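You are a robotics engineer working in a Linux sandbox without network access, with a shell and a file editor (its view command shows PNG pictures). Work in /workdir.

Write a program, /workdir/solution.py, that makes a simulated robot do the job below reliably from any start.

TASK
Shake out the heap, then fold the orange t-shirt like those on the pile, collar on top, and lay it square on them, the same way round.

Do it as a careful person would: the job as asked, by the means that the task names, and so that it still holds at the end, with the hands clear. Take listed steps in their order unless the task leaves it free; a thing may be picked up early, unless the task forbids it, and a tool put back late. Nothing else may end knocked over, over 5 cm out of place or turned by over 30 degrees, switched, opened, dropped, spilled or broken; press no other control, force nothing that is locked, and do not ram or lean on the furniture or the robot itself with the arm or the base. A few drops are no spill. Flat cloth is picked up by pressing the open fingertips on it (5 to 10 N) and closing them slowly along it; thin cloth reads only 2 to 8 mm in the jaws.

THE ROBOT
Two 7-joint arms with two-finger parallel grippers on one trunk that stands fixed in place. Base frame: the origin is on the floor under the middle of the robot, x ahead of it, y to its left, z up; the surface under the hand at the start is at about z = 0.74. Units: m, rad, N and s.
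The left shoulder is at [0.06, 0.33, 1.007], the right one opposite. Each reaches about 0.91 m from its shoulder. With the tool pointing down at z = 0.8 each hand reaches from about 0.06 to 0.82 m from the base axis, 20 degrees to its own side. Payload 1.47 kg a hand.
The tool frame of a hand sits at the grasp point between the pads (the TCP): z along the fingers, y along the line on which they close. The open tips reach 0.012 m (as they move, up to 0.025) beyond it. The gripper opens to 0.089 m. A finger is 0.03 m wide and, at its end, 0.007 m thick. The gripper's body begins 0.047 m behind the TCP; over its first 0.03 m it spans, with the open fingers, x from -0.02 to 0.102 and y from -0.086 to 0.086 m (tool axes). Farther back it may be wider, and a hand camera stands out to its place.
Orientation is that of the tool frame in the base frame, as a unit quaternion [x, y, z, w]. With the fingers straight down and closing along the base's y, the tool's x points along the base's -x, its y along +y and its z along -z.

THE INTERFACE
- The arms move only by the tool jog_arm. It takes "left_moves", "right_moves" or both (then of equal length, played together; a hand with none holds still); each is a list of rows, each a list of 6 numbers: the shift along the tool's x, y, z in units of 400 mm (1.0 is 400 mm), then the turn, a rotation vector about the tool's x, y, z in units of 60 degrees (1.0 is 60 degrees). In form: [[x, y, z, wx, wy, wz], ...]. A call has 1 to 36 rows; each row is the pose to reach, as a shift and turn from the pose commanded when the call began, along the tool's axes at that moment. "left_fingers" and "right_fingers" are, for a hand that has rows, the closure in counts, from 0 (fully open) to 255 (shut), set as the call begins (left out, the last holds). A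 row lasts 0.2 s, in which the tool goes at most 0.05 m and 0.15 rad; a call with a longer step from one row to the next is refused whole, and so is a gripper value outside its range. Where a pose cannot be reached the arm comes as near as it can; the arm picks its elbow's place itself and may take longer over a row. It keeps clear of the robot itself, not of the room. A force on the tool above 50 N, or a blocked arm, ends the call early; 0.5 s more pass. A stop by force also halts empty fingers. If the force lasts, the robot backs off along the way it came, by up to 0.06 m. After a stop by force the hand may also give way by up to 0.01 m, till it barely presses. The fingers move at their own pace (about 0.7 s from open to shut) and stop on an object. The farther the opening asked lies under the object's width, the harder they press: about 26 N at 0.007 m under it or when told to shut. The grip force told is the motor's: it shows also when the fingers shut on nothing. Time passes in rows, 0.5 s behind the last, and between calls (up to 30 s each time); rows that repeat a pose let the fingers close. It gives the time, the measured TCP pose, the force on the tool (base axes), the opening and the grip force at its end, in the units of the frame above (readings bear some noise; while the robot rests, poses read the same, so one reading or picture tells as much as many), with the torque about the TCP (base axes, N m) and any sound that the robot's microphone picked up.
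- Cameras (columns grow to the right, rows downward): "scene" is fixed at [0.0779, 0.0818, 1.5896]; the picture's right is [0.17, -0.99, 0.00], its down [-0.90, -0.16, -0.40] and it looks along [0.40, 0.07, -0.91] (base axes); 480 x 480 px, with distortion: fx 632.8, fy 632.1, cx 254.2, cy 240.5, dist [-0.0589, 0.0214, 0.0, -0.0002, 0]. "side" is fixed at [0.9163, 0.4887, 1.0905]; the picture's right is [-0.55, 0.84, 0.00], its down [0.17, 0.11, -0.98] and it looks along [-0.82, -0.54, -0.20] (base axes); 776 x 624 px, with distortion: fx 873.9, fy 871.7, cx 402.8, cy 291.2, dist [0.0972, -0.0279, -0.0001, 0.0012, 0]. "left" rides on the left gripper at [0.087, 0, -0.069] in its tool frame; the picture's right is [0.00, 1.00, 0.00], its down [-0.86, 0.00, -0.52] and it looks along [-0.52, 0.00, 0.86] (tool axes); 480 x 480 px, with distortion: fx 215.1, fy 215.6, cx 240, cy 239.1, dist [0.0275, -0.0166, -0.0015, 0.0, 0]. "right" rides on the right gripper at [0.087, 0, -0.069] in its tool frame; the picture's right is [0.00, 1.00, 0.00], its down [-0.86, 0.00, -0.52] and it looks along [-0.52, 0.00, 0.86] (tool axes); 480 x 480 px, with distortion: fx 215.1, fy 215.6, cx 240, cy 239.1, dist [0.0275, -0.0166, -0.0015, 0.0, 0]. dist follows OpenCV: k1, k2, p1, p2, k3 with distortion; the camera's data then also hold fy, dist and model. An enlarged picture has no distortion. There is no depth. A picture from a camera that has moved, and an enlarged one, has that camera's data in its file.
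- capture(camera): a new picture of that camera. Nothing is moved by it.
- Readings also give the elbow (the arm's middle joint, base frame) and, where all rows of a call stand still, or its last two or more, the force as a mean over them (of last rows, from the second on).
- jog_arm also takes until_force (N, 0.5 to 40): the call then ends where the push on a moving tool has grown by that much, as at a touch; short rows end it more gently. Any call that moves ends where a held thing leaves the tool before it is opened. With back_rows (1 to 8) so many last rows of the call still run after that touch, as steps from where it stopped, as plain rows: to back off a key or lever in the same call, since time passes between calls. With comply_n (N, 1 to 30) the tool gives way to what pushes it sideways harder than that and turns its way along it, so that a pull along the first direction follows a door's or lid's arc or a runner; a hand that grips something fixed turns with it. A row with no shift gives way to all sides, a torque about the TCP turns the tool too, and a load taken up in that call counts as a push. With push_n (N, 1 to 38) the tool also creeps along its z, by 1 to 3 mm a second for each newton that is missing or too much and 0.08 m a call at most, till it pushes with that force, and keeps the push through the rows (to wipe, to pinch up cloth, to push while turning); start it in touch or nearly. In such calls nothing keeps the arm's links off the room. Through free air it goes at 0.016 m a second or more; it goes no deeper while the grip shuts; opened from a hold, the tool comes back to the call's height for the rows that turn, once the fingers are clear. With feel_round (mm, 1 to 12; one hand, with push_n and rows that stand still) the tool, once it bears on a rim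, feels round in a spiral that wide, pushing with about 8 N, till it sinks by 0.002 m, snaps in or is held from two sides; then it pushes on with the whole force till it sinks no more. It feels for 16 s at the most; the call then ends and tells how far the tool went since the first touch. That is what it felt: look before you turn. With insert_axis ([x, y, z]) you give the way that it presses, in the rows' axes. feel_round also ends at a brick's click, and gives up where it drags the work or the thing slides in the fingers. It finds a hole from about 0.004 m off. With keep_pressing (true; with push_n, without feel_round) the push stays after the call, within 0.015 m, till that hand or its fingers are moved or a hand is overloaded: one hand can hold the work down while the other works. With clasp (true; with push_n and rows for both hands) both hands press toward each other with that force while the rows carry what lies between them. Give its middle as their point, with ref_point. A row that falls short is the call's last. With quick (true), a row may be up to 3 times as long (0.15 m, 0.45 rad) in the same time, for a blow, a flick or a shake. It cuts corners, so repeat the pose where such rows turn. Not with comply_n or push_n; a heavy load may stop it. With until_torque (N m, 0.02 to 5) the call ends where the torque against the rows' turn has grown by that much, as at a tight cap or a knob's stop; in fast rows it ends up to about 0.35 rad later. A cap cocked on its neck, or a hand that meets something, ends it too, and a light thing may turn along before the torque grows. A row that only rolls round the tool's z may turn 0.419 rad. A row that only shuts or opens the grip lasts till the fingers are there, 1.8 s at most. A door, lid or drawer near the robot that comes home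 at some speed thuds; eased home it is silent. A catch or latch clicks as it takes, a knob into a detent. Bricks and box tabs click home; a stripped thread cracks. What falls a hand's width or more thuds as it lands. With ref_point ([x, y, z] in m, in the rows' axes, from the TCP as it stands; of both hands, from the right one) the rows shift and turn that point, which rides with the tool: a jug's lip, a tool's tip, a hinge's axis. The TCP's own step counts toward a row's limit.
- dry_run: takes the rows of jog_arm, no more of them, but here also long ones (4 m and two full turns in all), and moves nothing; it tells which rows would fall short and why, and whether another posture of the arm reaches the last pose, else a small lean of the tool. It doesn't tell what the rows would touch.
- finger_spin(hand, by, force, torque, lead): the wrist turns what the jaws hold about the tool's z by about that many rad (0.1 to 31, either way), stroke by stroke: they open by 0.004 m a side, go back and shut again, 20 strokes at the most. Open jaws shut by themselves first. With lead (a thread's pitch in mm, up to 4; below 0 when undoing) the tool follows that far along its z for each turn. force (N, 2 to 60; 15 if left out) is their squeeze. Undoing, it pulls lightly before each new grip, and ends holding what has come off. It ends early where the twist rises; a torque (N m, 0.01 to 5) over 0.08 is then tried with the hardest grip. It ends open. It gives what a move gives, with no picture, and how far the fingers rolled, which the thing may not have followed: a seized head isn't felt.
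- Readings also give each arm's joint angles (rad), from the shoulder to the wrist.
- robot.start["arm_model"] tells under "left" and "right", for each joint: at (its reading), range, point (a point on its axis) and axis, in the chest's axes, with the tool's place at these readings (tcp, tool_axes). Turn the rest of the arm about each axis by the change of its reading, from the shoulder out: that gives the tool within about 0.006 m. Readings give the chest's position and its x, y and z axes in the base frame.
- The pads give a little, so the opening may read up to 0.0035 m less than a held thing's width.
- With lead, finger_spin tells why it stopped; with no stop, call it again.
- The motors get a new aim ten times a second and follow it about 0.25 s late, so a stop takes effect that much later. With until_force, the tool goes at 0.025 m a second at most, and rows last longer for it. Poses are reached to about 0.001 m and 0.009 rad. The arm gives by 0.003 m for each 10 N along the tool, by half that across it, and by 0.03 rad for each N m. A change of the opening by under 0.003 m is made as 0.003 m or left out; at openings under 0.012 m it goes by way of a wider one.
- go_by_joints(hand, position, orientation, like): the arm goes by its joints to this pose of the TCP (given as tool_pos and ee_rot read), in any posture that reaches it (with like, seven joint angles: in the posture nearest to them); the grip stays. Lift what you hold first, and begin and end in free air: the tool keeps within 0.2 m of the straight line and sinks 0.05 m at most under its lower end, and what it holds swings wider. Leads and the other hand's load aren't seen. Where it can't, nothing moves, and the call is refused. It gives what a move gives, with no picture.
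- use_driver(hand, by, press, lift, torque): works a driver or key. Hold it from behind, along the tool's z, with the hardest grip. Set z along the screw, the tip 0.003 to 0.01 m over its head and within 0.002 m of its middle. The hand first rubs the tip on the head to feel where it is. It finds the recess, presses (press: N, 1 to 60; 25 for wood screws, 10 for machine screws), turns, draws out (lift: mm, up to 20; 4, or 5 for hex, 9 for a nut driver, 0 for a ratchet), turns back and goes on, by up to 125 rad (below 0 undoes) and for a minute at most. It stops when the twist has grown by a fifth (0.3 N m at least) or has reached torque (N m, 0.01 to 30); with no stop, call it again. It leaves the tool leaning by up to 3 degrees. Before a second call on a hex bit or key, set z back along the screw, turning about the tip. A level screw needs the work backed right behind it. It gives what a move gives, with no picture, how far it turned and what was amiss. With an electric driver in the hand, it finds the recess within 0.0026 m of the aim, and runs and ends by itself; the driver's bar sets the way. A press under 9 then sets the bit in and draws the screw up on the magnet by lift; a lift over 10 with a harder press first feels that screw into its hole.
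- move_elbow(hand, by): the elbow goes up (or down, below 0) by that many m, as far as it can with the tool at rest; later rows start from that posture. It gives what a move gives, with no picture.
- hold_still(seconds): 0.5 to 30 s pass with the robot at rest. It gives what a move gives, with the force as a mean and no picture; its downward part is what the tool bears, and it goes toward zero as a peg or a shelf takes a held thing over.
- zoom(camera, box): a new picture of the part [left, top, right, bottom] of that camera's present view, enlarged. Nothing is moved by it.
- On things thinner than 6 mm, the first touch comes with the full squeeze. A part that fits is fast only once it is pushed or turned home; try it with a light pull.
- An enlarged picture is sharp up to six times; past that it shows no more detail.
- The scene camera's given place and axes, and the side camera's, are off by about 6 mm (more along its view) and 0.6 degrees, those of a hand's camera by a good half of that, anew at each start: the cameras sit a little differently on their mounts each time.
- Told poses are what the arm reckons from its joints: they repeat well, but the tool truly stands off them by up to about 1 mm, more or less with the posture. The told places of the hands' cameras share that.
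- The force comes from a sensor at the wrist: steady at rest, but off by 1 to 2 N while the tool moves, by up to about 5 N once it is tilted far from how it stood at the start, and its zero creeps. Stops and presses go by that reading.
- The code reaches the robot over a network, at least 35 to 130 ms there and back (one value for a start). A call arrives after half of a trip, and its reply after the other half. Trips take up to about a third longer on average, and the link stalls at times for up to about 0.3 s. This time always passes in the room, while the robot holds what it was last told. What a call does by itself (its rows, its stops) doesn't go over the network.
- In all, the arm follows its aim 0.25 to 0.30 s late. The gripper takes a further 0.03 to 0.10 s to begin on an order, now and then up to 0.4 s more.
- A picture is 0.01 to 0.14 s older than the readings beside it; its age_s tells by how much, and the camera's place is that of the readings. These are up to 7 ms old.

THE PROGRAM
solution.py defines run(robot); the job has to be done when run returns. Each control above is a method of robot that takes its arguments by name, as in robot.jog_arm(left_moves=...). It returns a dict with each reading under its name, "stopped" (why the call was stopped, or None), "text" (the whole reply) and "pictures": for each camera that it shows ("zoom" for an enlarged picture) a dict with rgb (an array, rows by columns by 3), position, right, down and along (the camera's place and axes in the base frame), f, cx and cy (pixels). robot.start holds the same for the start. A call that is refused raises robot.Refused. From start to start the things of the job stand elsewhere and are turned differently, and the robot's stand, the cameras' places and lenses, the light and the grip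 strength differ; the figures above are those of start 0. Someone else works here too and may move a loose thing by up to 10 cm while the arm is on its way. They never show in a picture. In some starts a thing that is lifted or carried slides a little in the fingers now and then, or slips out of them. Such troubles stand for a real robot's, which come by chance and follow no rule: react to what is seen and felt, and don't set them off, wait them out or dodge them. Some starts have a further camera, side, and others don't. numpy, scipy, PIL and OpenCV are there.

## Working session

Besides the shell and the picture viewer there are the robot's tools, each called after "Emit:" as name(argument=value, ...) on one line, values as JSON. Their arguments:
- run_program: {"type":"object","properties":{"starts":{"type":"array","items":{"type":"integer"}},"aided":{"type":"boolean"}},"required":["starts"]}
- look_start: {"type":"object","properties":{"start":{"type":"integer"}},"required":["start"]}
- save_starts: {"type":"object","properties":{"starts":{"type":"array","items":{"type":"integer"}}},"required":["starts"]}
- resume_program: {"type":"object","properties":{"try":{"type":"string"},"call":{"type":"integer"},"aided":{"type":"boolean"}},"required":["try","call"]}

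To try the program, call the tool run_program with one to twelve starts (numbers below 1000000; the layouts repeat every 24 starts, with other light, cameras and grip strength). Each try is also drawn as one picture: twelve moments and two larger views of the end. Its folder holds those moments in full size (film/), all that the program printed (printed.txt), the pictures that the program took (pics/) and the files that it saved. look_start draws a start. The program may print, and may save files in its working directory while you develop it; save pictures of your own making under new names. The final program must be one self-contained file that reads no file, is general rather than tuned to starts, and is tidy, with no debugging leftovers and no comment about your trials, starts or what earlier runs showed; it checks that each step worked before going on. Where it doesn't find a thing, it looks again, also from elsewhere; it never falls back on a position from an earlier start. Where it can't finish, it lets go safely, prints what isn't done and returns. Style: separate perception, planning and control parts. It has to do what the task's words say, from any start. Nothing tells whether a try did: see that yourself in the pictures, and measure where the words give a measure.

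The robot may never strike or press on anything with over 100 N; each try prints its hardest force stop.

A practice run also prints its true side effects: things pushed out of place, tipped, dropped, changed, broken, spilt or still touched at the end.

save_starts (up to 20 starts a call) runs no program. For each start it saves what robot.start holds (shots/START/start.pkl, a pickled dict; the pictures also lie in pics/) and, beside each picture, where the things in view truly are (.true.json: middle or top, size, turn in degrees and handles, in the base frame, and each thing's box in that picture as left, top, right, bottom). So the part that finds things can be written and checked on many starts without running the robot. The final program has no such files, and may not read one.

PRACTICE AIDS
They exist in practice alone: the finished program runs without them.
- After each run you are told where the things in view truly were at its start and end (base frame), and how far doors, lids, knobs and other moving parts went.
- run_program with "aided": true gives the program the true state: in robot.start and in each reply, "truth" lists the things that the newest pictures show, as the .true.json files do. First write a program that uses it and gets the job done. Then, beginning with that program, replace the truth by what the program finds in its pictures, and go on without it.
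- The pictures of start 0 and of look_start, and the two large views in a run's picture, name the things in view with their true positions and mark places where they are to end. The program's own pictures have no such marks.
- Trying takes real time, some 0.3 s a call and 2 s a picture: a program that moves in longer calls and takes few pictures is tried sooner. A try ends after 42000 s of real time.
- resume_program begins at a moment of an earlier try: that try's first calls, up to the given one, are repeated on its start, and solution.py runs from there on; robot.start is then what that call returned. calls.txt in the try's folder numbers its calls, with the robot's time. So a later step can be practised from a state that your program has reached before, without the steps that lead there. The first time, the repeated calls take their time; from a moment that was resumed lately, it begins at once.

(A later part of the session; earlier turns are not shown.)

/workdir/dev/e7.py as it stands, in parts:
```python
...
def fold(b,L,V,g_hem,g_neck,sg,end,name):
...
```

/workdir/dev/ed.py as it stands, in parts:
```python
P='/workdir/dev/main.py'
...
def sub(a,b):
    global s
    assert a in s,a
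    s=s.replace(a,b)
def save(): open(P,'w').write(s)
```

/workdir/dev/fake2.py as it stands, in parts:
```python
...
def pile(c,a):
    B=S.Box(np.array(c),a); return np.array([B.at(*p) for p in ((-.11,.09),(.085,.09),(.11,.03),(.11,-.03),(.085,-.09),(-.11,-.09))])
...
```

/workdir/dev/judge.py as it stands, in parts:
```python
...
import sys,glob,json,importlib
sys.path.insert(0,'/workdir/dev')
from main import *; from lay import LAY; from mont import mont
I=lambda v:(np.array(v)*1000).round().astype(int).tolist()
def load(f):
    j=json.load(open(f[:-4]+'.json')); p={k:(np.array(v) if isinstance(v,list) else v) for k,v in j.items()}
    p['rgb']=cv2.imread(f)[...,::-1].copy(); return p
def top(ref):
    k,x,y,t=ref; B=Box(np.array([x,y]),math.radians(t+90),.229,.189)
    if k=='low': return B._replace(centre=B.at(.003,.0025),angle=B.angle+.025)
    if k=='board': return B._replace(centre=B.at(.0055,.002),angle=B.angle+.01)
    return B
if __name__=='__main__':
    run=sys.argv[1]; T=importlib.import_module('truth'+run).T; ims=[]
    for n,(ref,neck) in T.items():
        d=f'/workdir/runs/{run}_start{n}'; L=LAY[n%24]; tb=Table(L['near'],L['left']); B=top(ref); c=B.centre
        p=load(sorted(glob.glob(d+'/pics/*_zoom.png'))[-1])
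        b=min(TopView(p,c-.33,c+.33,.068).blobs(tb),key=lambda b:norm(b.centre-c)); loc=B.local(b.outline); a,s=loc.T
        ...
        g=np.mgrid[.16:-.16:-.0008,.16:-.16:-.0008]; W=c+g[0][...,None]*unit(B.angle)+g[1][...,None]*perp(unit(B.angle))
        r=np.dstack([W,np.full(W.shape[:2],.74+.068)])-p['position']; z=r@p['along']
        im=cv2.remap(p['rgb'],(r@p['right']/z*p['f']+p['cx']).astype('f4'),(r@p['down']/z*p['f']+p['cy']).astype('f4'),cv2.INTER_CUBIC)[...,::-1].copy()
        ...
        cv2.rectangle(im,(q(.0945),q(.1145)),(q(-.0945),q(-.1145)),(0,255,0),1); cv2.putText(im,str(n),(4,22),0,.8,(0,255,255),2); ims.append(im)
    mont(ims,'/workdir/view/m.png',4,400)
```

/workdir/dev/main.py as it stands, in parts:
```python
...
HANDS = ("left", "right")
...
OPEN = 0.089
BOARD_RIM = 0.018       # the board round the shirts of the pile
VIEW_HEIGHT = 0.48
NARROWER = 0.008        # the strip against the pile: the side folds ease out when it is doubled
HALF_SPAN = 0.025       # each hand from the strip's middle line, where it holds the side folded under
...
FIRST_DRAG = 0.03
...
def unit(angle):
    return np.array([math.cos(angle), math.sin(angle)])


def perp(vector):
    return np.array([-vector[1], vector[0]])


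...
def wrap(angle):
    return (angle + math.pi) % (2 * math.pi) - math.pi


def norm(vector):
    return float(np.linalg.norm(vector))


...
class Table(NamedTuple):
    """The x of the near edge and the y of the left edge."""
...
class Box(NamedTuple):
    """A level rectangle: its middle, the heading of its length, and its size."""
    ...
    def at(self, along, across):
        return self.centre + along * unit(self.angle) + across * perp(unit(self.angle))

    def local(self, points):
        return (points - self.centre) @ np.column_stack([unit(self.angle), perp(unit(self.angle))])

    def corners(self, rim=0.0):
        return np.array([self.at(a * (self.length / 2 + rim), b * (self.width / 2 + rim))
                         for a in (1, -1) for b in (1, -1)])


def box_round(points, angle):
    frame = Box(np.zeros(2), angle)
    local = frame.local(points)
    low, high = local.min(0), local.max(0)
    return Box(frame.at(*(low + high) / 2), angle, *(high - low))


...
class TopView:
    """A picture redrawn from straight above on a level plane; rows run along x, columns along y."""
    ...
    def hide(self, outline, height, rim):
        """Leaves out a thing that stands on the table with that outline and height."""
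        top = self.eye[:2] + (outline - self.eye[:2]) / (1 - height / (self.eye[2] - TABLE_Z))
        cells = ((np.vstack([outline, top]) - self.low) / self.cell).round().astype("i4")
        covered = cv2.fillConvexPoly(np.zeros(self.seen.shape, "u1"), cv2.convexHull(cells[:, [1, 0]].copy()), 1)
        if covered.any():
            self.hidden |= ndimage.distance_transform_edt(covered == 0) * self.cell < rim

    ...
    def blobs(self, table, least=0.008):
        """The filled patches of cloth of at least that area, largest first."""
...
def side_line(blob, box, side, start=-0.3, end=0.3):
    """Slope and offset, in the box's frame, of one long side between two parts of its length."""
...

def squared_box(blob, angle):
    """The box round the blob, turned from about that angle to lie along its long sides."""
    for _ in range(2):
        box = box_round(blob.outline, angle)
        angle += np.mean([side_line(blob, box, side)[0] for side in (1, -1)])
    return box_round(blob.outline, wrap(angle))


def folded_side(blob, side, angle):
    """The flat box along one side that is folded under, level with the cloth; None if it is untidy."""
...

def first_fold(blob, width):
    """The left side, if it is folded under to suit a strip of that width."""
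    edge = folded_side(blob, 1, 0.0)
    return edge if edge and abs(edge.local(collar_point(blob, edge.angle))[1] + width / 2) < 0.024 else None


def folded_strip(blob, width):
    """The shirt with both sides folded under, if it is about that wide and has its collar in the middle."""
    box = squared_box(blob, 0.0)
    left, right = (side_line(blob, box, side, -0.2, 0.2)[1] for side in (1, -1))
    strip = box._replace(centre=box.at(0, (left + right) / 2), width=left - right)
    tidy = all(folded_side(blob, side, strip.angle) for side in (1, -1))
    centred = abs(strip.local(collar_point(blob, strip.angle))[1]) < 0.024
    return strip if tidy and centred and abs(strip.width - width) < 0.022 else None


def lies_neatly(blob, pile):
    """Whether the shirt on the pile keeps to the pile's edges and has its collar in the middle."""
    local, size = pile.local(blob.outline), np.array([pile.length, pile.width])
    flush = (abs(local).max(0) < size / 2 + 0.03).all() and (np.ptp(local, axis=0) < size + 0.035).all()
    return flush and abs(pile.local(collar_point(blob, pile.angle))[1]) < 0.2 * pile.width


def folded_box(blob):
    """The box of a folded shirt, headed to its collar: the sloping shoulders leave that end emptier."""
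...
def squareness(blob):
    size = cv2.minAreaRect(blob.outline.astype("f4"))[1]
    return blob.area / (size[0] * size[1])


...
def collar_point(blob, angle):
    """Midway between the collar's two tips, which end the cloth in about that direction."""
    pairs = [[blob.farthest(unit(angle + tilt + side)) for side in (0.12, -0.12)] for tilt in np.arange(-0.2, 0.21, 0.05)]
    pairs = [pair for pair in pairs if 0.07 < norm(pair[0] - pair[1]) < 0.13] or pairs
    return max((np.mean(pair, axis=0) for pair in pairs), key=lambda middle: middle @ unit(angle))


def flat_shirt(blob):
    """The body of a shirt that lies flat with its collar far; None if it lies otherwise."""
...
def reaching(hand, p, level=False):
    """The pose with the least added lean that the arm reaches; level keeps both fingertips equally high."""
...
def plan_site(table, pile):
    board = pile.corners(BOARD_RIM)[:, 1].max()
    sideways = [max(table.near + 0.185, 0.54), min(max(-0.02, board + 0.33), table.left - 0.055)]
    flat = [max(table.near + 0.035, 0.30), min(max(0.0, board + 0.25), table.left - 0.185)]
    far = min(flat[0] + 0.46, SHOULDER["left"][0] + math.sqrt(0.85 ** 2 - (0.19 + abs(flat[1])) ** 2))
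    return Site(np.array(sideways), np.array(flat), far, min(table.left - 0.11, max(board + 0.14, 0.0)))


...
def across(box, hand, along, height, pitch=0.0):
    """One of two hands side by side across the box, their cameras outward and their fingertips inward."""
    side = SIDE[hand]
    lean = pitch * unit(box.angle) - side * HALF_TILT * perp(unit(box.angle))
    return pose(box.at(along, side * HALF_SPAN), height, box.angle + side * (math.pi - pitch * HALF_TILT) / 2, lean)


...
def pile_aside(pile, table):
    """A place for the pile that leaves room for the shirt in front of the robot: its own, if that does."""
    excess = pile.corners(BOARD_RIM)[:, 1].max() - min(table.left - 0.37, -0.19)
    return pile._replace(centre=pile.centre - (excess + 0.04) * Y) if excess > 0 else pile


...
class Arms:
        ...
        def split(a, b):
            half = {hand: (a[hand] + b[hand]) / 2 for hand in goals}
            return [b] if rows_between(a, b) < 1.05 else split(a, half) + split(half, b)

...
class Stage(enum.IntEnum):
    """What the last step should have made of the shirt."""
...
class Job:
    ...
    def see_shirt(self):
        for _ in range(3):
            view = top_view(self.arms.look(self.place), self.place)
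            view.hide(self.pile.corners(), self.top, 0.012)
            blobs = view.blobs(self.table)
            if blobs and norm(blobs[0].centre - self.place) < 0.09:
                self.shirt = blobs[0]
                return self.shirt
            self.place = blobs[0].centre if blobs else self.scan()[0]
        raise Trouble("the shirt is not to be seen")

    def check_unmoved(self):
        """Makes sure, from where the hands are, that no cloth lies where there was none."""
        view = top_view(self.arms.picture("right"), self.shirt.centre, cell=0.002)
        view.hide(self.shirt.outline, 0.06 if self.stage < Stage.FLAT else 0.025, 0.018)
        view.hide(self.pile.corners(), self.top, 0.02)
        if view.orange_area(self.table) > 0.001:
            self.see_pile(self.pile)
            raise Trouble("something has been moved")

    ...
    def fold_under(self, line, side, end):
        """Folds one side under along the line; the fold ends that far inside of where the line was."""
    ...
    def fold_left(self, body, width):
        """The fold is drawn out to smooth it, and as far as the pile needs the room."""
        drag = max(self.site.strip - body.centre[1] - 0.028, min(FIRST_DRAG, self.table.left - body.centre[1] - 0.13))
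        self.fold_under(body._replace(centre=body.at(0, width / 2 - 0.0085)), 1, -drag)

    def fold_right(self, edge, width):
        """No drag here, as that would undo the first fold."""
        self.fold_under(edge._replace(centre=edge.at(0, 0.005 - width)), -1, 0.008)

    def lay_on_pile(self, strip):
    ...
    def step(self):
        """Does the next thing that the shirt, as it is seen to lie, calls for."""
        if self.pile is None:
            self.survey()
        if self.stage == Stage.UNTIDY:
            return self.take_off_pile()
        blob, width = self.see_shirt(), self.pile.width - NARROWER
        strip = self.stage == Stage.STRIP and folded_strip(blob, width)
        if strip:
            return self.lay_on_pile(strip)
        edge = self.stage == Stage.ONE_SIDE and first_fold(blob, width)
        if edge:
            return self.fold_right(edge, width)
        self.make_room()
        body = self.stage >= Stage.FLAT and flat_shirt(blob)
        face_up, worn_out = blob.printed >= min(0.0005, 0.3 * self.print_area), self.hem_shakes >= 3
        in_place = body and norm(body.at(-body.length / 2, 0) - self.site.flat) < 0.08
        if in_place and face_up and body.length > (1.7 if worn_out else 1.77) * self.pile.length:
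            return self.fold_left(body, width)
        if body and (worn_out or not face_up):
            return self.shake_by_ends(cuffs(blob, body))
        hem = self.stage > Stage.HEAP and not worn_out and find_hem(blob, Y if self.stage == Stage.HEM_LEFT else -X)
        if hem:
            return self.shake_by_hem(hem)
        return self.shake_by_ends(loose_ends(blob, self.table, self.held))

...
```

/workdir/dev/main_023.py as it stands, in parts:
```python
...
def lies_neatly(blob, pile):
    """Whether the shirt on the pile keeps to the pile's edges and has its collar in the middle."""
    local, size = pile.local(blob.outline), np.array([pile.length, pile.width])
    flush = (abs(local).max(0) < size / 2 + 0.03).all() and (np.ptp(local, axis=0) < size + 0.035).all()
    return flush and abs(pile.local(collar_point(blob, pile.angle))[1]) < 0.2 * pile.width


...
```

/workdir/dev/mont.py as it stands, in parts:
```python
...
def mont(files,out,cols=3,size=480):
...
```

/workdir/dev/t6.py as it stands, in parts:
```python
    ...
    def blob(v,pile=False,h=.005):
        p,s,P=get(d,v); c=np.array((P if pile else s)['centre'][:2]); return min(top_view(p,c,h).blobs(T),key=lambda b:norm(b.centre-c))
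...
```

```bash
cd /workdir && cat > dev/chain.py <<'EOF'
"""strip vs final widths in unaided runs"""
import sys,glob,importlib
sys.path.insert(0,'/workdir/dev')
from judge import *
def ortho(p,B,h,R=.26,cell=.0013):
    g=np.mgrid[R:-R:-cell,R:-R:-cell]; W=B.centre+g[0][...,None]*unit(B.angle)+g[1][...,None]*perp(unit(B.angle))
    r=np.dstack([W,np.full(W.shape[:2],.74+h)])-p['position']; z=r@p['along']
    return cv2.remap(p['rgb'],(r@p['right']/z*p['f']+p['cx']).astype('f4'),(r@p['down']/z*p['f']+p['cy']).astype('f4'),cv2.INTER_CUBIC)[...,::-1].copy()
def looks(d,tb):
    out=[]
    for f in sorted(glob.glob(d+'/pics/*_zoom.png')):
        p=load(f)
        if p['f']<280: continue
        c=p['position'][:2]; v=TopView(p,c-.36,c+.36,.005); bs=v.blobs(tb)
        if bs: out.append((f,p,min(bs,key=lambda b:norm(b.centre-c))))
    return out
def ed(b,B,st):
    a,s=B.local(b.outline).T
    return [[int(1000*f(s[abs(a-x)<.003])) if (abs(a-x)<.003).any() else 0 for x in st] for f in (np.max,np.min)]
if __name__=='__main__':
  rows={}
  for run in sys.argv[1].split(','):
    T=importlib.import_module('truth'+run).T
    for n,(ref,neck) in T.items():
        d=f'/workdir/runs/{run}_start{n}'; L=LAY[n%24]; tb=Table(L['near'],L['left']); B=top(ref); c=B.centre
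        ls=looks(d,tb); k=[i for i,(f,p,b) in enumerate(ls) if squared_box(b,0).length>.37 and folded_strip(b,.177)]
        k=k[0]; f,p,b=ls[k]; S=folded_strip(b,.177); e=ed(b,S,(-.19,-.1,0,.1,.16))
        pe=ls[-1][1]; fb=min(TopView(pe,c-.33,c+.33,.068).blobs(tb),key=lambda b:norm(b.centre-c)); g=ed(fb,B,(-.09,-.03,.03,.07))
        ln=[round(norm(reaching(h,across(S,h,-.006,0.),level=True)[4:]@unit(S.angle)),2) for h in HANDS]
        print(n,L['near'],'at',I(S.centre),'ang',round(S.angle,2),'len',I(S.length),'w',I(S.width),'L',e[0],'R',e[1],'col',I(S.local(collar_point(b,S.angle))[1]),'lean',ln,'| end',[l-r for l,r in zip(*g)],'flare',g[0][3]-g[0][0],g[1][0]-g[1][3])
        rows[n]=[ortho(ls[j][1],S,.005) for j in (k-2,k-1,k)]+[ortho(pe,B,.068)]
  pick=[int(x) for x in sys.argv[2:]]
  if pick: mont([im for n in pick for im in rows[n]],'/workdir/view/m.png',8,240)
EOF
python3 dev/chain.py 023,024 48001 48006 48011 48022 261 243 48015 48005 2>&1 | tail -30
```

```text
240 0.26 at [481, 82] ang 0.01 len 445 w 166 L [80, 84, 82, 82, 84] R [-90, -83, -83, -83, -85] col 7 lean [0.0, 0.0] | end [160, 170, 189, 183] flare 15 8
243 0.3 at [514, -26] ang -0.04 len 442 w 165 L [81, 84, 83, 78, 77] R [-101, -89, -81, -86, -90] col -6 lean [0.0, 0.0] | end [162, 172, 182, 189] flare 7 20
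244 0.22 at [486, -21] ang -0.02 len 444 w 174 L [92, 89, 86, 85, 86] R [-89, -88, -87, -85, -89] col -5 lean [0.0, 0.0] | end [168, 172, 185, 187] flare 9 10
247 0.22 at [490, -15] ang -0.03 len 448 w 164 L [88, 85, 82, 77, 75] R [-97, -90, -79, -88, -95] col -7 lean [0.0, 0.0] | end [163, 177, 190, 196] flare 18 15
248 0.3 at [528, -16] ang 0.01 len 448 w 170 L [87, 87, 84, 81, 80] R [-89, -88, -85, -84, -85] col -3 lean [0.0, 0.0] | end [160, 169, 179, 190] flare 13 17
250 0.35 at [544, -56] ang 0.0 len 435 w 161 L [78, 82, 79, 78, 75] R [-90, -85, -79, -85, -89] col 1 lean [0.0, 0.0] | end [160, 171, 181, 179] flare 13 6
253 0.3 at [505, -24] ang -0.05 len 445 w 163 L [84, 83, 81, 79, 79] R [-89, -84, -80, -84, -79] col 2 lean [0.0, 0.0] | end [159, 166, 174, 174] flare 9 6
254 0.31 at [510, -18] ang -0.04 len 455 w 169 L [78, 85, 85, 82, 81] R [-87, -87, -83, -84, -93] col -5 lean [0.0, 0.0] | end [160, 175, 188, 190] flare 24 6
257 0.3 at [503, -114] ang -0.01 len 448 w 174 L [88, 88, 87, 85, 83] R [-92, -90, -86, -87, -88] col 2 lean [0.0, 0.0] | end [167, 178, 187, 184] flare 5 12
258 0.3 at [507, -121] ang 0.01 len 448 w 166 L [83, 85, 82, 81, 81] R [-92, -87, -82, -83, -86] col 3 lean [0.0, 0.0] | end [160, 170, 187, 186] flare 17 9
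261 0.35 at [574, -114] ang -0.01 len 447 w 174 L [90, 88, 86, 85, 86] R [-92, -90, -86, -88, -90] col 9 lean [0.0, 0.0] | end [169, 182, 197, 199] flare 11 19
263 0.25 at [486, -71] ang -0.05 len 446 w 166 L [80, 84, 83, 79, 80] R [-89, -86, -81, -83, -87] col -8 lean [0.0, 0.0] | end [163, 168, 179, 184] flare 14 7
48001 0.45 at [671, -49] ang 0.05 len 451 w 180 L [82, 87, 91, 86, 83] R [-100, -93, -88, -91, -94] col 15 lean [0.0, 0.0] | end [188, 197, 212, 211] flare 12 11
48002 0.35 at [562, -27] ang -0.06 len 438 w 156 L [75, 77, 78, 76, 77] R [-89, -80, -77, -81, -85] col 1 lean [0.0, 0.0] | end [164, 171, 183, 186] flare 14 8
48005 0.4 at [597, 33] ang -0.05 len 444 w 169 L [78, 84, 85, 83, 81] R [-92, -87, -84, -89, -87] col 0 lean [0.0, 0.0] | end [163, 172, 178, 172] flare 5 4
48006 0.4 at [606, -11] ang 0.08 len 444 w 175 L [84, 86, 87, 86, 85] R [-90, -89, -86, -89, -89] col 8 lean [0.0, 0.0] | end [168, 184, 193, 195] flare 6 21
48009 0.26 at [473, 21] ang 0.01 len 436 w 171 L [92, 87, 85, 83, 82] R [-88, -88, -84, -82, -88] col -2 lean [0.0, 0.0] | end [163, 174, 187, 188] flare 14 11
48011 0.4 at [616, -17] ang 0.11 len 448 w 180 L [90, 89, 90, 90, 89] R [-84, -89, -89, -90, -91] col 1 lean [0.0, 0.0] | end [175, 189, 203, 201] flare 10 16
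48012 0.3 at [501, -67] ang -0.03 len 447 w 158 L [82, 82, 78, 77, 76] R [-87, -84, -77, -81, -88] col -9 lean [0.0, 0.0] | end [162, 173, 180, 181] flare 15 4
48015 0.4 at [603, 37] ang -0.04 len 449 w 165 L [80, 84, 82, 80, 81] R [-87, -86, -81, -83, -87] col 1 lean [0.0, 0.0] | end [160, 173, 182, 185] flare 12 13
48016 0.25 at [478, 19] ang -0.01 len 432 w 167 L [84, 85, 83, 81, 83] R [-85, -85, -82, -82, -89] col 5 lean [0.0, 0.0] | end [160, 168, 177, 179] flare 11 8
48019 0.4 at [613, 45] ang -0.12 len 443 w 172 L [86, 86, 86, 85, 86] R [-95, -87, -85, -88, -91] col 7 lean [0.0, 0.0] | end [163, 172, 191, 190] flare 12 15
48020 0.25 at [470, -71] ang -0.06 len 444 w 163 L [79, 81, 82, 78, 76] R [-92, -85, -80, -82, -83] col 3 lean [0.0, 0.0] | end [169, 178, 186, 186] flare 11 6
48022 0.4 at [614, -79] ang 0.12 len 437 w 170 L [94, 87, 83, 83, 77] R [-95, -90, -82, -87, -88] col 10 lean [0.0, 0.0] | end [162, 179, 186, 187] flare 5 20
```

View /workdir/view/m.png

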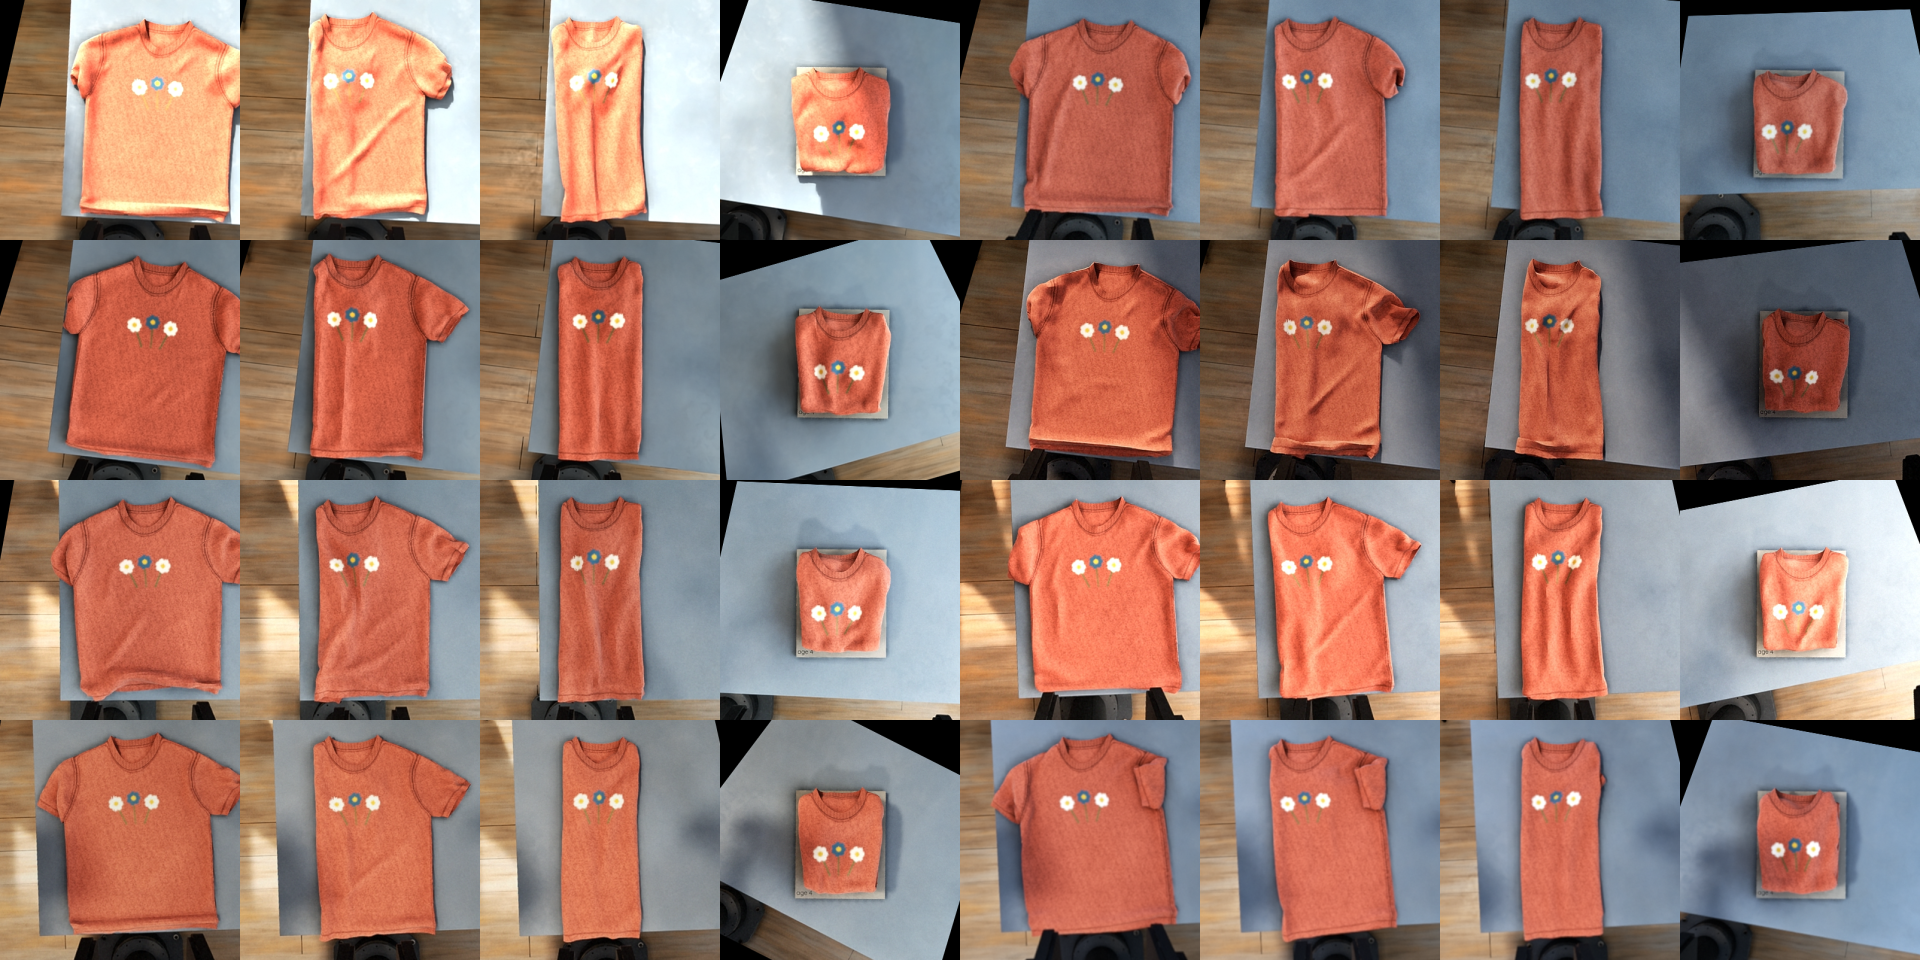

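```bash
cd /workdir && cat > dev/chain2.py <<'EOF'
import sys,glob,importlib,pickle
sys.path.insert(0,'/workdir/dev')
from chain import *
def flower(p,b,h):
    v=TopView(p,b.centre-.3,b.centre+.3,h); r,g,bl=v.rgb.transpose(2,0,1)
    m=cv2.fillPoly(np.zeros(r.shape,'u1'),[((b.outline-v.low)/v.cell)[:,::-1].round().astype('i4')],1)>0
    m=ndimage.binary_erosion(m,iterations=15)&(bl>r+10)
    return np.array([v.x[m].mean(),v.y[m].mean()]) if m.sum()>30 else np.array([np.nan]*2)
rows=[]
for run in sys.argv[1].split(','):
    T=importlib.import_module('truth'+run).T
    for n,(ref,neck) in T.items():
        d=f'/workdir/runs/{run}_start{n}'; L=LAY[n%24]; tb=Table(L['near'],L['left']); B=top(ref); c=B.centre
        ls=looks(d,tb); k=[i for i,(f,p,b) in enumerate(ls) if squared_box(b,0).length>.37 and folded_strip(b,.177)][0]
        pp=ls[1][1]; c0=ls[1][2].centre; pb=min(TopView(pp,c0-.33,c0+.33,.045).blobs(tb),key=lambda b:norm(b.centre-c0)); P=folded_box(pb)
        body=flat_shirt(ls[k-2][2]); b0=ls[k-2][2]
        site=plan_site(tb,P if n%24!=19 else pile_aside(P,tb)); drag=max(site.strip - body.centre[1] - 0.028, min(FIRST_DRAG, tb.left - body.centre[1] - 0.13))
        b1=ls[k-1][2]; E=folded_side(b1,1,0.); c1=-E.local(collar_point(b1,E.angle))[1]
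        a,s=E.local(b1.outline).T; rest=[-s[abs(a-x)<.003].min() for x in (-.17,-.05)]
        f,p,b=ls[k]; S=folded_strip(b,.177); e=ed(b,S,(0,.16)); col=I(S.local(collar_point(b,S.angle))[1])
        pe=ls[-1][1]; fb=min(TopView(pe,c-.33,c+.33,.068).blobs(tb),key=lambda b:norm(b.centre-c)); g=ed(fb,B,(-.09,.03,.07)); cf=I(B.local(collar_point(fb,B.angle))[1])
        r=[n,*I([P.width,drag,body.local(collar_point(b0,body.angle))[1],c1,*rest]),e[0][0]-e[1][0],e[0][1]-col,col-e[1][1],g[0][0]-g[1][0],max(g[0][1:])-cf,cf-min(g[1][1:]),I(np.ptp(B.local(fb.outline)[:,1])),int(100*squareness(pb)),int(100*squareness(fb))]
        rows.append(r)
names='n pileW drag col0 left1 restHem restMid stripW sL sR spine fL fR W pfill fill'.split()
print(*(f'{x:>7}' for x in names))
for r in rows: print(*(f'{x:7d}' for x in r))
A=np.array(rows,float); print(*(f'{x:7.1f}' for x in A.mean(0))); print(*(f'{x:7.1f}' for x in A.std(0)))
C=np.corrcoef(A.T)
for k in (4,7,11,12,13): print(f'{names[k]:>7}',*(f'{x:7.2f}' for x in C[k,1:]))
pickle.dump((names,A),open('/tmp/ch.pkl','wb'))
EOF
python3 dev/chain2.py 023,024 2>&1 | tail -34
```

```text
      n   pileW    drag    col0   left1 restHem restMid  stripW      sL      sR   spine      fL      fR       W   pfill    fill
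    240     181      30       0      78     250     244     165      77      92     160      85     104     192      92      86
    243     184      48       0      79     245     241     164      83      84     162      97      93     193      90      85
    244     184      58       0      85     247     245     173      91      84     168      96      91     190      91      88
    247     186      36      -1      89     247     247     161      82      88     163      88     108     197      91      85
    248     184      43       0      85     238     242     169      83      82     160      99      91     196      91      84
    250     182      43       0      86     247     243     158      74      90     160      90      91     187      92      87
    253     181      37       0      80     240     238     161      77      81     159      82      93     177      91      89
    254     186      42       0      86     255     250     168      86      88     160      83     107     191      91      85
    257     186      44       0      84     247     244     173      81      90     167      90      97     189      91      89
    258     182      61       0      76     240     240     164      78      89     160      98      91     190      92      87
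    261     184      47       1      72     240     240     172      77      99     169      89     111     203      92      85
    263     181      63       0      85     241     241     164      88      79     163      95      89     185      92      88
  48001     192      58       0      60     244     235     179      68     109     188      97     116     214      88      88
  48002     181      47       0      86     240     238     155      76      86     164      91      95     190      91      86
  48005     181      30       0      84     253     247     169      81      87     163      87      91     179      92      89
  48006     180      30       0      79     241     238     173      77      97     168      81     115     201      92      86
  48009     181      30       0      79     241     242     169      84      86     163      88     100     190      91      88
  48011     186      53       0      83     239     241     179      88      92     175     103     101     207      91      86
  48012     185      33       1      88     246     247     155      85      79     162      88      93     182      91      88
  48015     183      30       0      88     251     250     163      80      88     160      90      95     186      92      88
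  48016     182      30       0      78     240     240     165      78      94     160      84      95     183      92      89
  48019     180      30       0      76     244     239     171      79      98     163      82     109     195      92      86
  48020     182      30       0      72     238     234     162      73      86     169      87      99     189      91      89
  48022     181      60       0      76     230     229     165      67      98     162      85     102     190      91      87
24131.5   183.1    42.2     0.0    80.6   243.5   241.5   166.5    79.7    89.4   164.5    89.8    99.0   191.5    91.2    87.0
23880.0     2.7    11.4     0.4     6.5     5.5     4.9     6.3     5.8     7.0     6.2     5.9     8.0     8.4     0.9     1.5
  left1   -0.22   -0.17   -0.18    1.00    0.38    0.68   -0.44    0.63   -0.71   -0.61   -0.00   -0.52   -0.50    0.43   -0.12
 stripW    0.40    0.22   -0.01   -0.44   -0.01   -0.11    1.00    0.11    0.56    0.66    0.27    0.49    0.66   -0.27   -0.07
     fL    0.46    0.66   -0.02   -0.00   -0.14    0.02    0.27    0.31   -0.13    0.38    1.00   -0.33    0.39   -0.37   -0.18
     fR    0.31   -0.14   -0.04   -0.52   -0.01   -0.23    0.49   -0.37    0.77    0.53   -0.33    1.00    0.73   -0.26   -0.34
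      W    0.57    0.30   -0.05   -0.50   -0.18   -0.27    0.66   -0.16    0.68    0.75    0.39    0.73    1.00   -0.47   -0.52
```

```bash
cd /workdir && cat > dev/pw.py <<'EOF'
import sys,glob,importlib,pickle
sys.path.insert(0,'/workdir/dev')
from chain import *
ims=[];R=[]
for run in sys.argv[1].split(','):
    T=importlib.import_module('truth'+run).T
    for n,(ref,neck) in T.items():
        d=f'/workdir/runs/{run}_start{n}'; L=LAY[n%24]; tb=Table(L['near'],L['left'])
        ls=looks(d,tb); o=[]
        for j in (0,1):
            pp=ls[j][1]; c0=ls[j][2].centre; v=TopView(pp,c0-.2,c0+.2,.045); pb=min(v.blobs(tb),key=lambda b:norm(b.centre-c0)); P=folded_box(pb)
            l,r=(side_line(pb,P,s)[1] for s in (1,-1)); o+=I([P.length,P.width,l-r,(l+r)/2])
            if n in (48001,253,48002,48011,247,261):
                im=v.rgb[...,::-1].clip(0,255).astype('u1').copy()
                for q in ((pb.outline-v.low)/v.cell).round().astype(int): im[q[0],q[1]]=(0,255,0)
                ims.append(im[::-1,::-1].copy())
        print(n,o); R.append(o)
print(np.mean(R,0).round(1),np.std(R,0).round(1))
mont(ims,'/workdir/view/m.png',4,400)
EOF
python3 dev/pw.py 023,024
```

```text
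240 [219, 181, 177, 0, 218, 181, 176, 0]
243 [221, 182, 178, 0, 221, 184, 178, 1]
244 [223, 183, 179, 0, 223, 184, 179, 0]
247 [224, 185, 181, 0, 223, 186, 181, 0]
248 [221, 183, 179, 0, 221, 184, 179, 0]
250 [221, 181, 178, 0, 220, 182, 178, 0]
253 [220, 179, 175, 0, 219, 181, 176, 0]
254 [223, 185, 182, 0, 223, 186, 181, 1]
257 [222, 184, 180, 0, 222, 186, 180, 0]
258 [220, 181, 178, 0, 219, 182, 177, 0]
261 [221, 183, 179, 0, 220, 184, 179, 0]
263 [219, 180, 177, 0, 219, 181, 177, 0]
48001 [231, 196, 179, -6, 229, 192, 180, -4]
48002 [218, 179, 176, 0, 218, 181, 176, 0]
48005 [219, 181, 177, 0, 218, 181, 177, 0]
48006 [220, 180, 177, 0, 219, 180, 176, 0]
48009 [220, 181, 177, 0, 220, 181, 176, 0]
48011 [223, 184, 181, 0, 223, 186, 181, 1]
48012 [222, 184, 181, 0, 222, 185, 181, 0]
48015 [220, 182, 179, 0, 220, 183, 179, 0]
48016 [221, 181, 177, 0, 219, 182, 178, 0]
48019 [208, 180, 177, 0, 218, 180, 176, 0]
48020 [220, 181, 177, 0, 220, 182, 177, 0]
48022 [218, 180, 176, 0, 217, 181, 176, 0]
[ 2.206e+02  1.823e+02  1.782e+02 -2.000e-01  2.205e+02  1.831e+02
  1.781e+02 -0.000e+00] [3.7 3.3 1.8 1.2 2.5 2.7 1.8 0.9]
```

View /workdir/view/m.png

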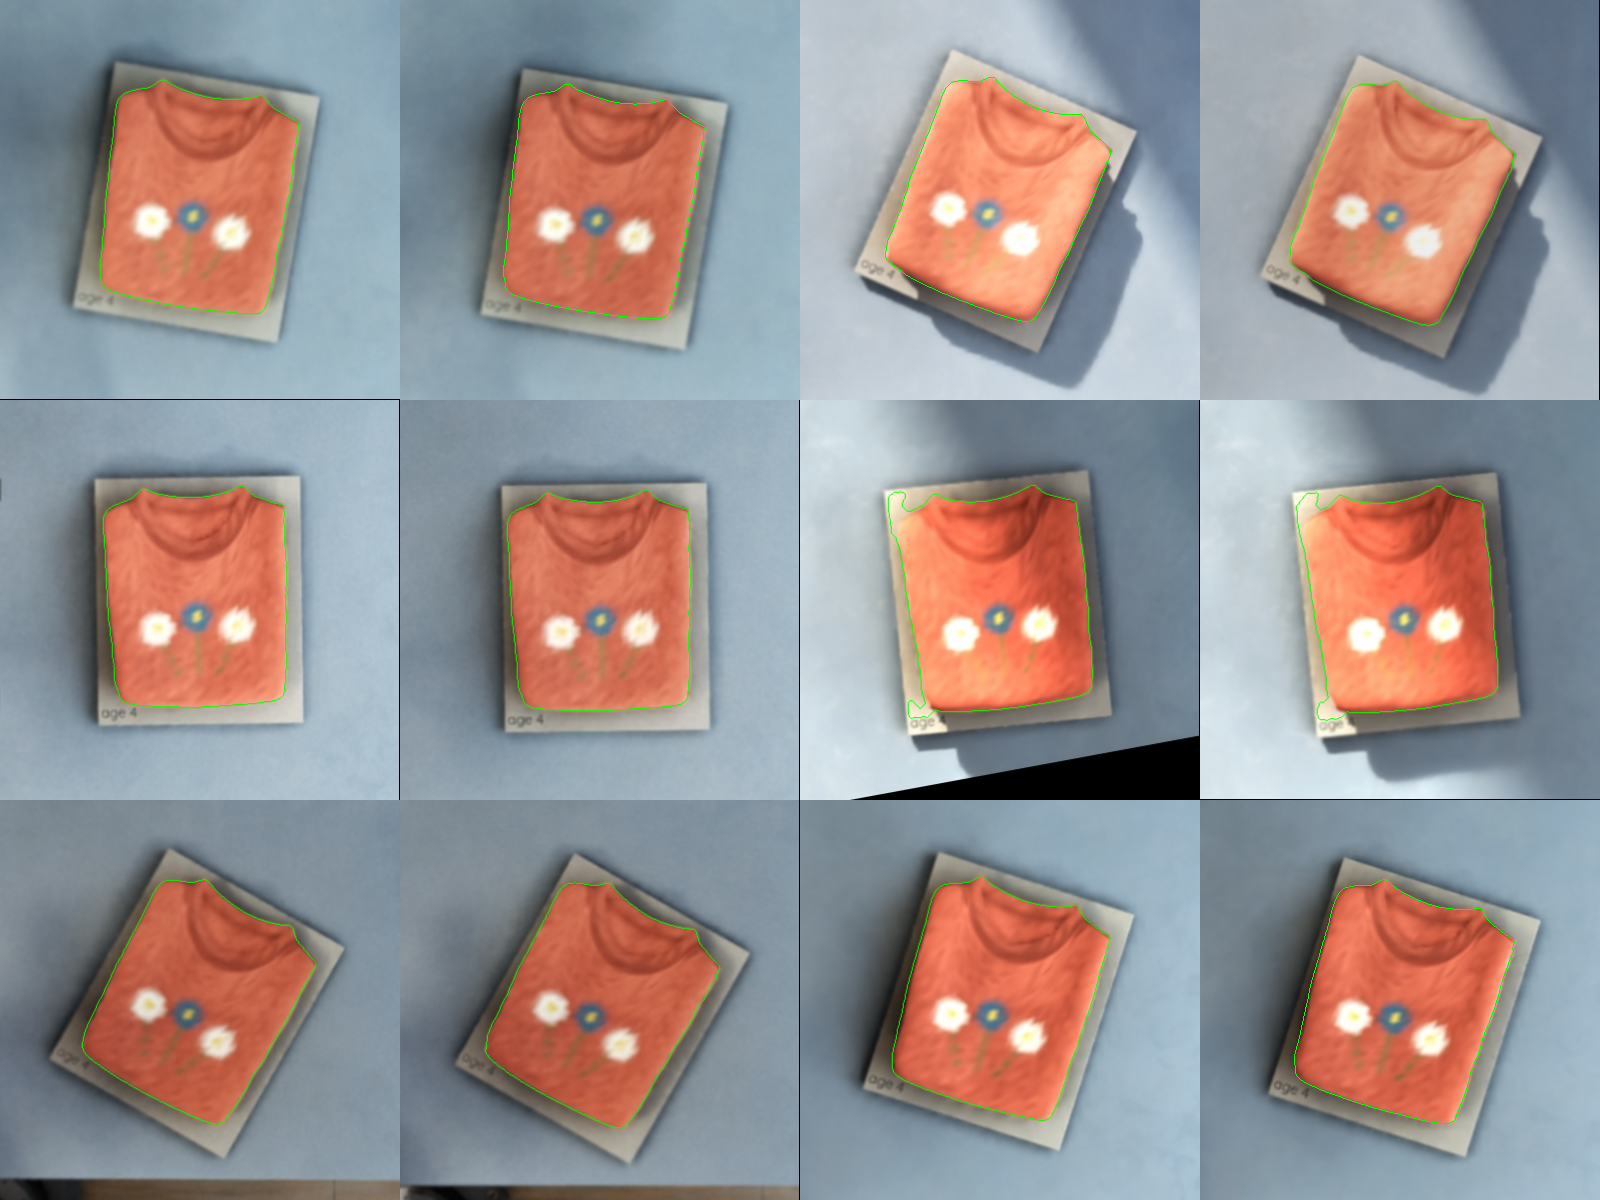

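```bash
cd /workdir/dev && cat ed.py && python3 - <<'EOF'
from ed import *
sub('''BOARD_RIM = 0.018 ''','''BOARD_RIM = 0.0205''')
sub('''NARROWER = 0.008 ''','''NARROWER = 0.011 ''')
sub('''def squared_box(blob, angle):
    """The box round the blob, turned from about that angle to lie along its long sides."""
    for _ in range(2):
        box = box_round(blob.outline, angle)
        angle += np.mean([side_line(blob, box, side)[0] for side in (1, -1)])
    return box_round(blob.outline, wrap(angle))
''','''def squared_box(blob, angle, part=0.3):
    """The box between the blob's long sides, which run at about that angle; its corners don't count."""
    for _ in range(2):
        box = box_round(blob.outline, angle)
        angle += np.mean([side_line(blob, box, side)[0] for side in (1, -1)])
    box = box_round(blob.outline, wrap(angle))
    left, right = (side_line(blob, box, side, -part, part)[1] for side in (1, -1))
    along, across = box.local(blob.outline).T
    along = along[abs(across - (left + right) / 2) < 0.37 * (left - right) + 0.001]
    return Box(box.at((along.min() + along.max()) / 2, (left + right) / 2), box.angle, np.ptp(along), left - right)
''')
sub('''def first_fold(blob, width):
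    """The left side, if it is folded under to suit a strip of that width."""
    edge = folded_side(blob, 1, 0.0)
    return edge if edge and abs(edge.local(collar_point(blob, edge.angle))[1] + width / 2) < 0.024 else None
''','''def first_fold(blob, width):
    """The box from the collar's middle to the left side, if that is folded under to suit a strip of that width."""
    edge = folded_side(blob, 1, 0.0)
    if edge is None:
        return None
    half = -edge.local(collar_point(blob, edge.angle))[1]
    return edge._replace(centre=edge.at(0, -half / 2), width=half) if abs(half - width / 2) < 0.024 else None
''')
sub('''    box = squared_box(blob, 0.0)
    left, right = (side_line(blob, box, side, -0.2, 0.2)[1] for side in (1, -1))
    strip = box._replace(centre=box.at(0, (left + right) / 2), width=left - right)
    tidy''','''    strip = squared_box(blob, 0.0, 0.2)
    tidy''')
sub('''(abs(local).max(0) < size / 2 + 0.03).all() and (np.ptp(local, axis=0) < size + 0.035).all()''',
    '''(abs(local).max(0) < size / 2 + 0.032).all() and (np.ptp(local, axis=0) < size + 0.04).all()''')
sub('''view.hide(self.pile.corners(), self.top, 0.012)''','''view.hide(self.pile.corners(), self.top, 0.014)''')
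sub('''view.hide(self.pile.corners(), self.top, 0.02)''','''view.hide(self.pile.corners(), self.top, 0.022)''')
sub('''body.at(0, width / 2 - 0.0085)''','''body.at(0, width / 2 - 0.0015)''')
sub('''    def fold_right(self, edge, width):
        """No drag here, as that would undo the first fold."""
        self.fold_under(edge._replace(centre=edge.at(0, 0.005 - width)), -1, 0.008)
''','''    def fold_right(self, left_half, width):
        """The line shares the first fold's error between width and symmetry. A drag would undo that fold."""
        self.fold_under(left_half._replace(centre=left_half.at(0, -0.75 * width)), -1, 0.008)
''')
sub('''        edge = self.stage == Stage.ONE_SIDE and first_fold(blob, width)
        if edge:
            return self.fold_right(edge, width)
''','''        left_half = self.stage == Stage.ONE_SIDE and first_fold(blob, width)
        if left_half:
            return self.fold_right(left_half, width)
''')
save()
EOF
cd /workdir; diff dev/main_023.py dev/main.py | head -120; grep -n "pile.width\|BOARD_RIM" dev/main.py
```

```text
P='/workdir/dev/main.py'
s=open(P).read()
def rep(a,b,new):
    global s
    i=s.index(a); j=s.index(b,i); s=s[:i]+new+s[j:]
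def sub(a,b):
    global s
    assert a in s,a
    s=s.replace(a,b)
def save(): open(P,'w').write(s)
29c29
< BOARD_RIM = 0.018       # the board round the shirts of the pile
---
> BOARD_RIM = 0.0205      # the board round the shirts of the pile
31c31
< NARROWER = 0.008        # the strip against the pile: the side folds ease out when it is doubled
---
> NARROWER = 0.011        # the strip against the pile: the side folds ease out when it is doubled
218,219c218,219
< def squared_box(blob, angle):
<     """The box round the blob, turned from about that angle to lie along its long sides."""
---
> def squared_box(blob, angle, part=0.3):
>     """The box between the blob's long sides, which run at about that angle; its corners don't count."""
223c223,227
<     return box_round(blob.outline, wrap(angle))
---
>     box = box_round(blob.outline, wrap(angle))
>     left, right = (side_line(blob, box, side, -part, part)[1] for side in (1, -1))
>     along, across = box.local(blob.outline).T
>     along = along[abs(across - (left + right) / 2) < 0.37 * (left - right) + 0.001]
>     return Box(box.at((along.min() + along.max()) / 2, (left + right) / 2), box.angle, np.ptp(along), left - right)
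236c240
<     """The left side, if it is folded under to suit a strip of that width."""
---
>     """The box from the collar's middle to the left side, if that is folded under to suit a strip of that width."""
238c242,245
<     return edge if edge and abs(edge.local(collar_point(blob, edge.angle))[1] + width / 2) < 0.024 else None
---
>     if edge is None:
>         return None
>     half = -edge.local(collar_point(blob, edge.angle))[1]
>     return edge._replace(centre=edge.at(0, -half / 2), width=half) if abs(half - width / 2) < 0.024 else None
243,245c250
<     box = squared_box(blob, 0.0)
<     left, right = (side_line(blob, box, side, -0.2, 0.2)[1] for side in (1, -1))
<     strip = box._replace(centre=box.at(0, (left + right) / 2), width=left - right)
---
>     strip = squared_box(blob, 0.0, 0.2)
254c259
<     flush = (abs(local).max(0) < size / 2 + 0.03).all() and (np.ptp(local, axis=0) < size + 0.035).all()
---
>     flush = (abs(local).max(0) < size / 2 + 0.032).all() and (np.ptp(local, axis=0) < size + 0.04).all()
864c869
<             view.hide(self.pile.corners(), self.top, 0.012)
---
>             view.hide(self.pile.corners(), self.top, 0.014)
876c881
<         view.hide(self.pile.corners(), self.top, 0.02)
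---
>         view.hide(self.pile.corners(), self.top, 0.022)
979c984
<         self.fold_under(body._replace(centre=body.at(0, width / 2 - 0.0085)), 1, -drag)
---
>         self.fold_under(body._replace(centre=body.at(0, width / 2 - 0.0015)), 1, -drag)
981,983c986,988
<     def fold_right(self, edge, width):
<         """No drag here, as that would undo the first fold."""
<         self.fold_under(edge._replace(centre=edge.at(0, 0.005 - width)), -1, 0.008)
---
>     def fold_right(self, left_half, width):
>         """The line shares the first fold's error between width and symmetry. A drag would undo that fold."""
>         self.fold_under(left_half._replace(centre=left_half.at(0, -0.75 * width)), -1, 0.008)
1019,1021c1024,1026
<         edge = self.stage == Stage.ONE_SIDE and first_fold(blob, width)
<         if edge:
<             return self.fold_right(edge, width)
---
>         left_half = self.stage == Stage.ONE_SIDE and first_fold(blob, width)
>         if left_half:
>             return self.fold_right(left_half, width)
29:BOARD_RIM = 0.0205      # the board round the shirts of the pile
258:    local, size = pile.local(blob.outline), np.array([pile.length, pile.width])
260:    return flush and abs(pile.local(collar_point(blob, pile.angle))[1]) < 0.2 * pile.width
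429:    board = pile.corners(BOARD_RIM)[:, 1].max()
567:    return 0.15 ** 2 * swing / math.copysign(max(abs(sideways), 0.01), sideways) - (pile.width / 2 + BOARD_RIM) * slant, slant
572:    excess = pile.corners(BOARD_RIM)[:, 1].max() - min(table.left - 0.37, -0.19)
585:        board = goal.corners(BOARD_RIM)
599:    half = pile.width / 2 + BOARD_RIM
1010:        self.carry(self.pile.at(self.pile.length / 2 - 0.015, 0.3 * self.pile.width),
1020:        blob, width = self.see_shirt(), self.pile.width - NARROWER
```

```bash
cd /workdir/dev && python3 - <<'EOF'
from ed import *
sub('''    along = along[abs(across - (left + right) / 2) < 0.37 * (left - right) + 0.001]
    return Box(box.at((along.min() + along.max()) / 2, (left + right) / 2), box.angle, np.ptp(along), left - right)
''','''    middle, width = (left + right) / 2, abs(left - right)
    inner = along[abs(across - middle) <= max(0.37 * width, abs(across - middle).min())]
    return Box(box.at((inner.min() + inner.max()) / 2, middle), box.angle, np.ptp(inner), width)
''')
save()
EOF
cat > /workdir/dev/cmp.py <<'EOF'
import sys,glob,importlib,pickle
sys.path.insert(0,'/workdir/dev')
from chain import *
import main_023 as O
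R=[]
for run in sys.argv[1].split(','):
    T=importlib.import_module('truth'+run).T
    for n,(ref,neck) in T.items():
        d=f'/workdir/runs/{run}_start{n}'; L=LAY[n%24]; tb=Table(L['near'],L['left'])
        ls=looks(d,tb)
        pp=ls[1][1]; c0=ls[1][2].centre; pb=min(TopView(pp,c0-.2,c0+.2,.045).blobs(tb),key=lambda b:norm(b.centre-c0)); P=folded_box(pb); Q=O.folded_box(pb)
        k=[i for i,(f,p,b) in enumerate(ls) if squared_box(b,0).length>.37 and folded_strip(b,.167)][0]; b=ls[k][2]
        S=folded_strip(b,.167); U=O.folded_strip(b,.177); H=first_fold(ls[k-1][2],.167)
        B=top(ref); c=B.centre; fb=min(TopView(ls[-1][1],c-.33,c+.33,.068).blobs(tb),key=lambda b:norm(b.centre-c)); F=squared_box(fb,B.angle); G=O.squared_box(fb,B.angle)
        r=I([P.length,P.width,*Q.local(P.centre),wrap(P.angle-Q.angle),S.length,S.length-U.length,*U.local(S.centre),H.width if H else 0,*B.local(F.centre),*B.local(G.centre)]); R.append(r); print(n,r,lies_neatly(fb,P._replace(centre=F.centre,angle=B.angle)))
print(np.mean(R,0).round(1).tolist(),np.std(R,0).round(1).tolist())
EOF
cd /workdir; python3 dev/cmp.py 023,024
```

```text
240 [218, 176, 0, 0, 0, 444, -1, 0, 0, 78, -8, 2, -8, 1] True
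243 [221, 178, 0, 1, 0, 442, 0, 0, 0, 79, 1, -3, 1, -5] True
244 [223, 179, 0, 0, 0, 444, 0, 0, 0, 85, 2, -3, 2, -3] True
247 [223, 181, 0, 0, 0, 448, 0, 0, 0, 89, 0, 3, 0, 3] True
248 [221, 179, 0, 0, 0, 448, 0, 0, 0, 85, 7, -2, 7, -3] True
250 [220, 178, 0, 0, 0, 435, 0, 0, 0, 86, -6, 5, -6, 6] True
253 [219, 176, 0, 0, 0, 441, -4, 2, 0, 80, 0, 2, 0, 1] True
254 [223, 181, 0, 1, 0, 453, -2, 1, 0, 86, -1, 6, -1, 4] True
257 [222, 180, 0, 0, 0, 445, -3, 2, 0, 84, -4, -2, -4, -2] True
258 [219, 177, 0, 0, 0, 445, -4, 2, 0, 76, -6, 1, -6, 1] True
261 [220, 179, 0, 0, 0, 447, 0, 0, 0, 72, -1, -4, -1, -4] True
263 [219, 177, 0, 0, 0, 444, -2, 1, 0, 85, 6, 0, 6, 0] True
48001 [223, 180, -3, -4, 0, 451, 0, 0, 0, 60, -1, -2, -1, -3] True
48002 [218, 176, 0, 0, 0, 438, 0, 0, 0, 86, -6, 5, -6, 5] True
48005 [218, 177, 0, 0, 0, 440, -4, 2, 0, 84, -3, 3, -3, 3] True
48006 [219, 176, 0, 0, 0, 442, -2, 1, 0, 79, -5, 6, -5, 6] True
48009 [220, 176, 0, 0, 0, 436, 0, 0, 0, 79, -4, 5, -4, 5] True
48011 [223, 181, 0, 1, 0, 448, 0, 0, 0, 83, -3, -4, -3, -4] True
48012 [222, 181, 0, 0, 0, 446, -1, 1, 0, 88, -7, 2, -7, 1] True
48015 [220, 179, 0, 0, 0, 449, 0, 0, 0, 88, -2, 0, -2, -1] True
48016 [219, 178, 0, 0, 0, 431, 0, 0, 0, 78, -2, 1, -2, -1] True
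48019 [218, 176, 0, 0, 0, 443, 0, 0, 0, 76, -1, -1, -1, -2] True
48020 [220, 177, 0, 0, 0, 444, 0, 0, 0, 72, -4, 10, -4, 10] True
48022 [217, 176, 0, 0, 0, 437, 0, 0, 0, 76, -4, -8, -4, -7] True
[220.2, 178.1, -0.1, -0.0, 0.0, 443.4, -1.0, 0.5, 0.0, 80.6, -2.2, 0.9, -2.2, 0.5] [1.9, 1.8, 0.6, 0.9, 0.0, 5.2, 1.4, 0.8, 0.0, 6.5, 3.6, 4.0, 3.6, 4.1]
```

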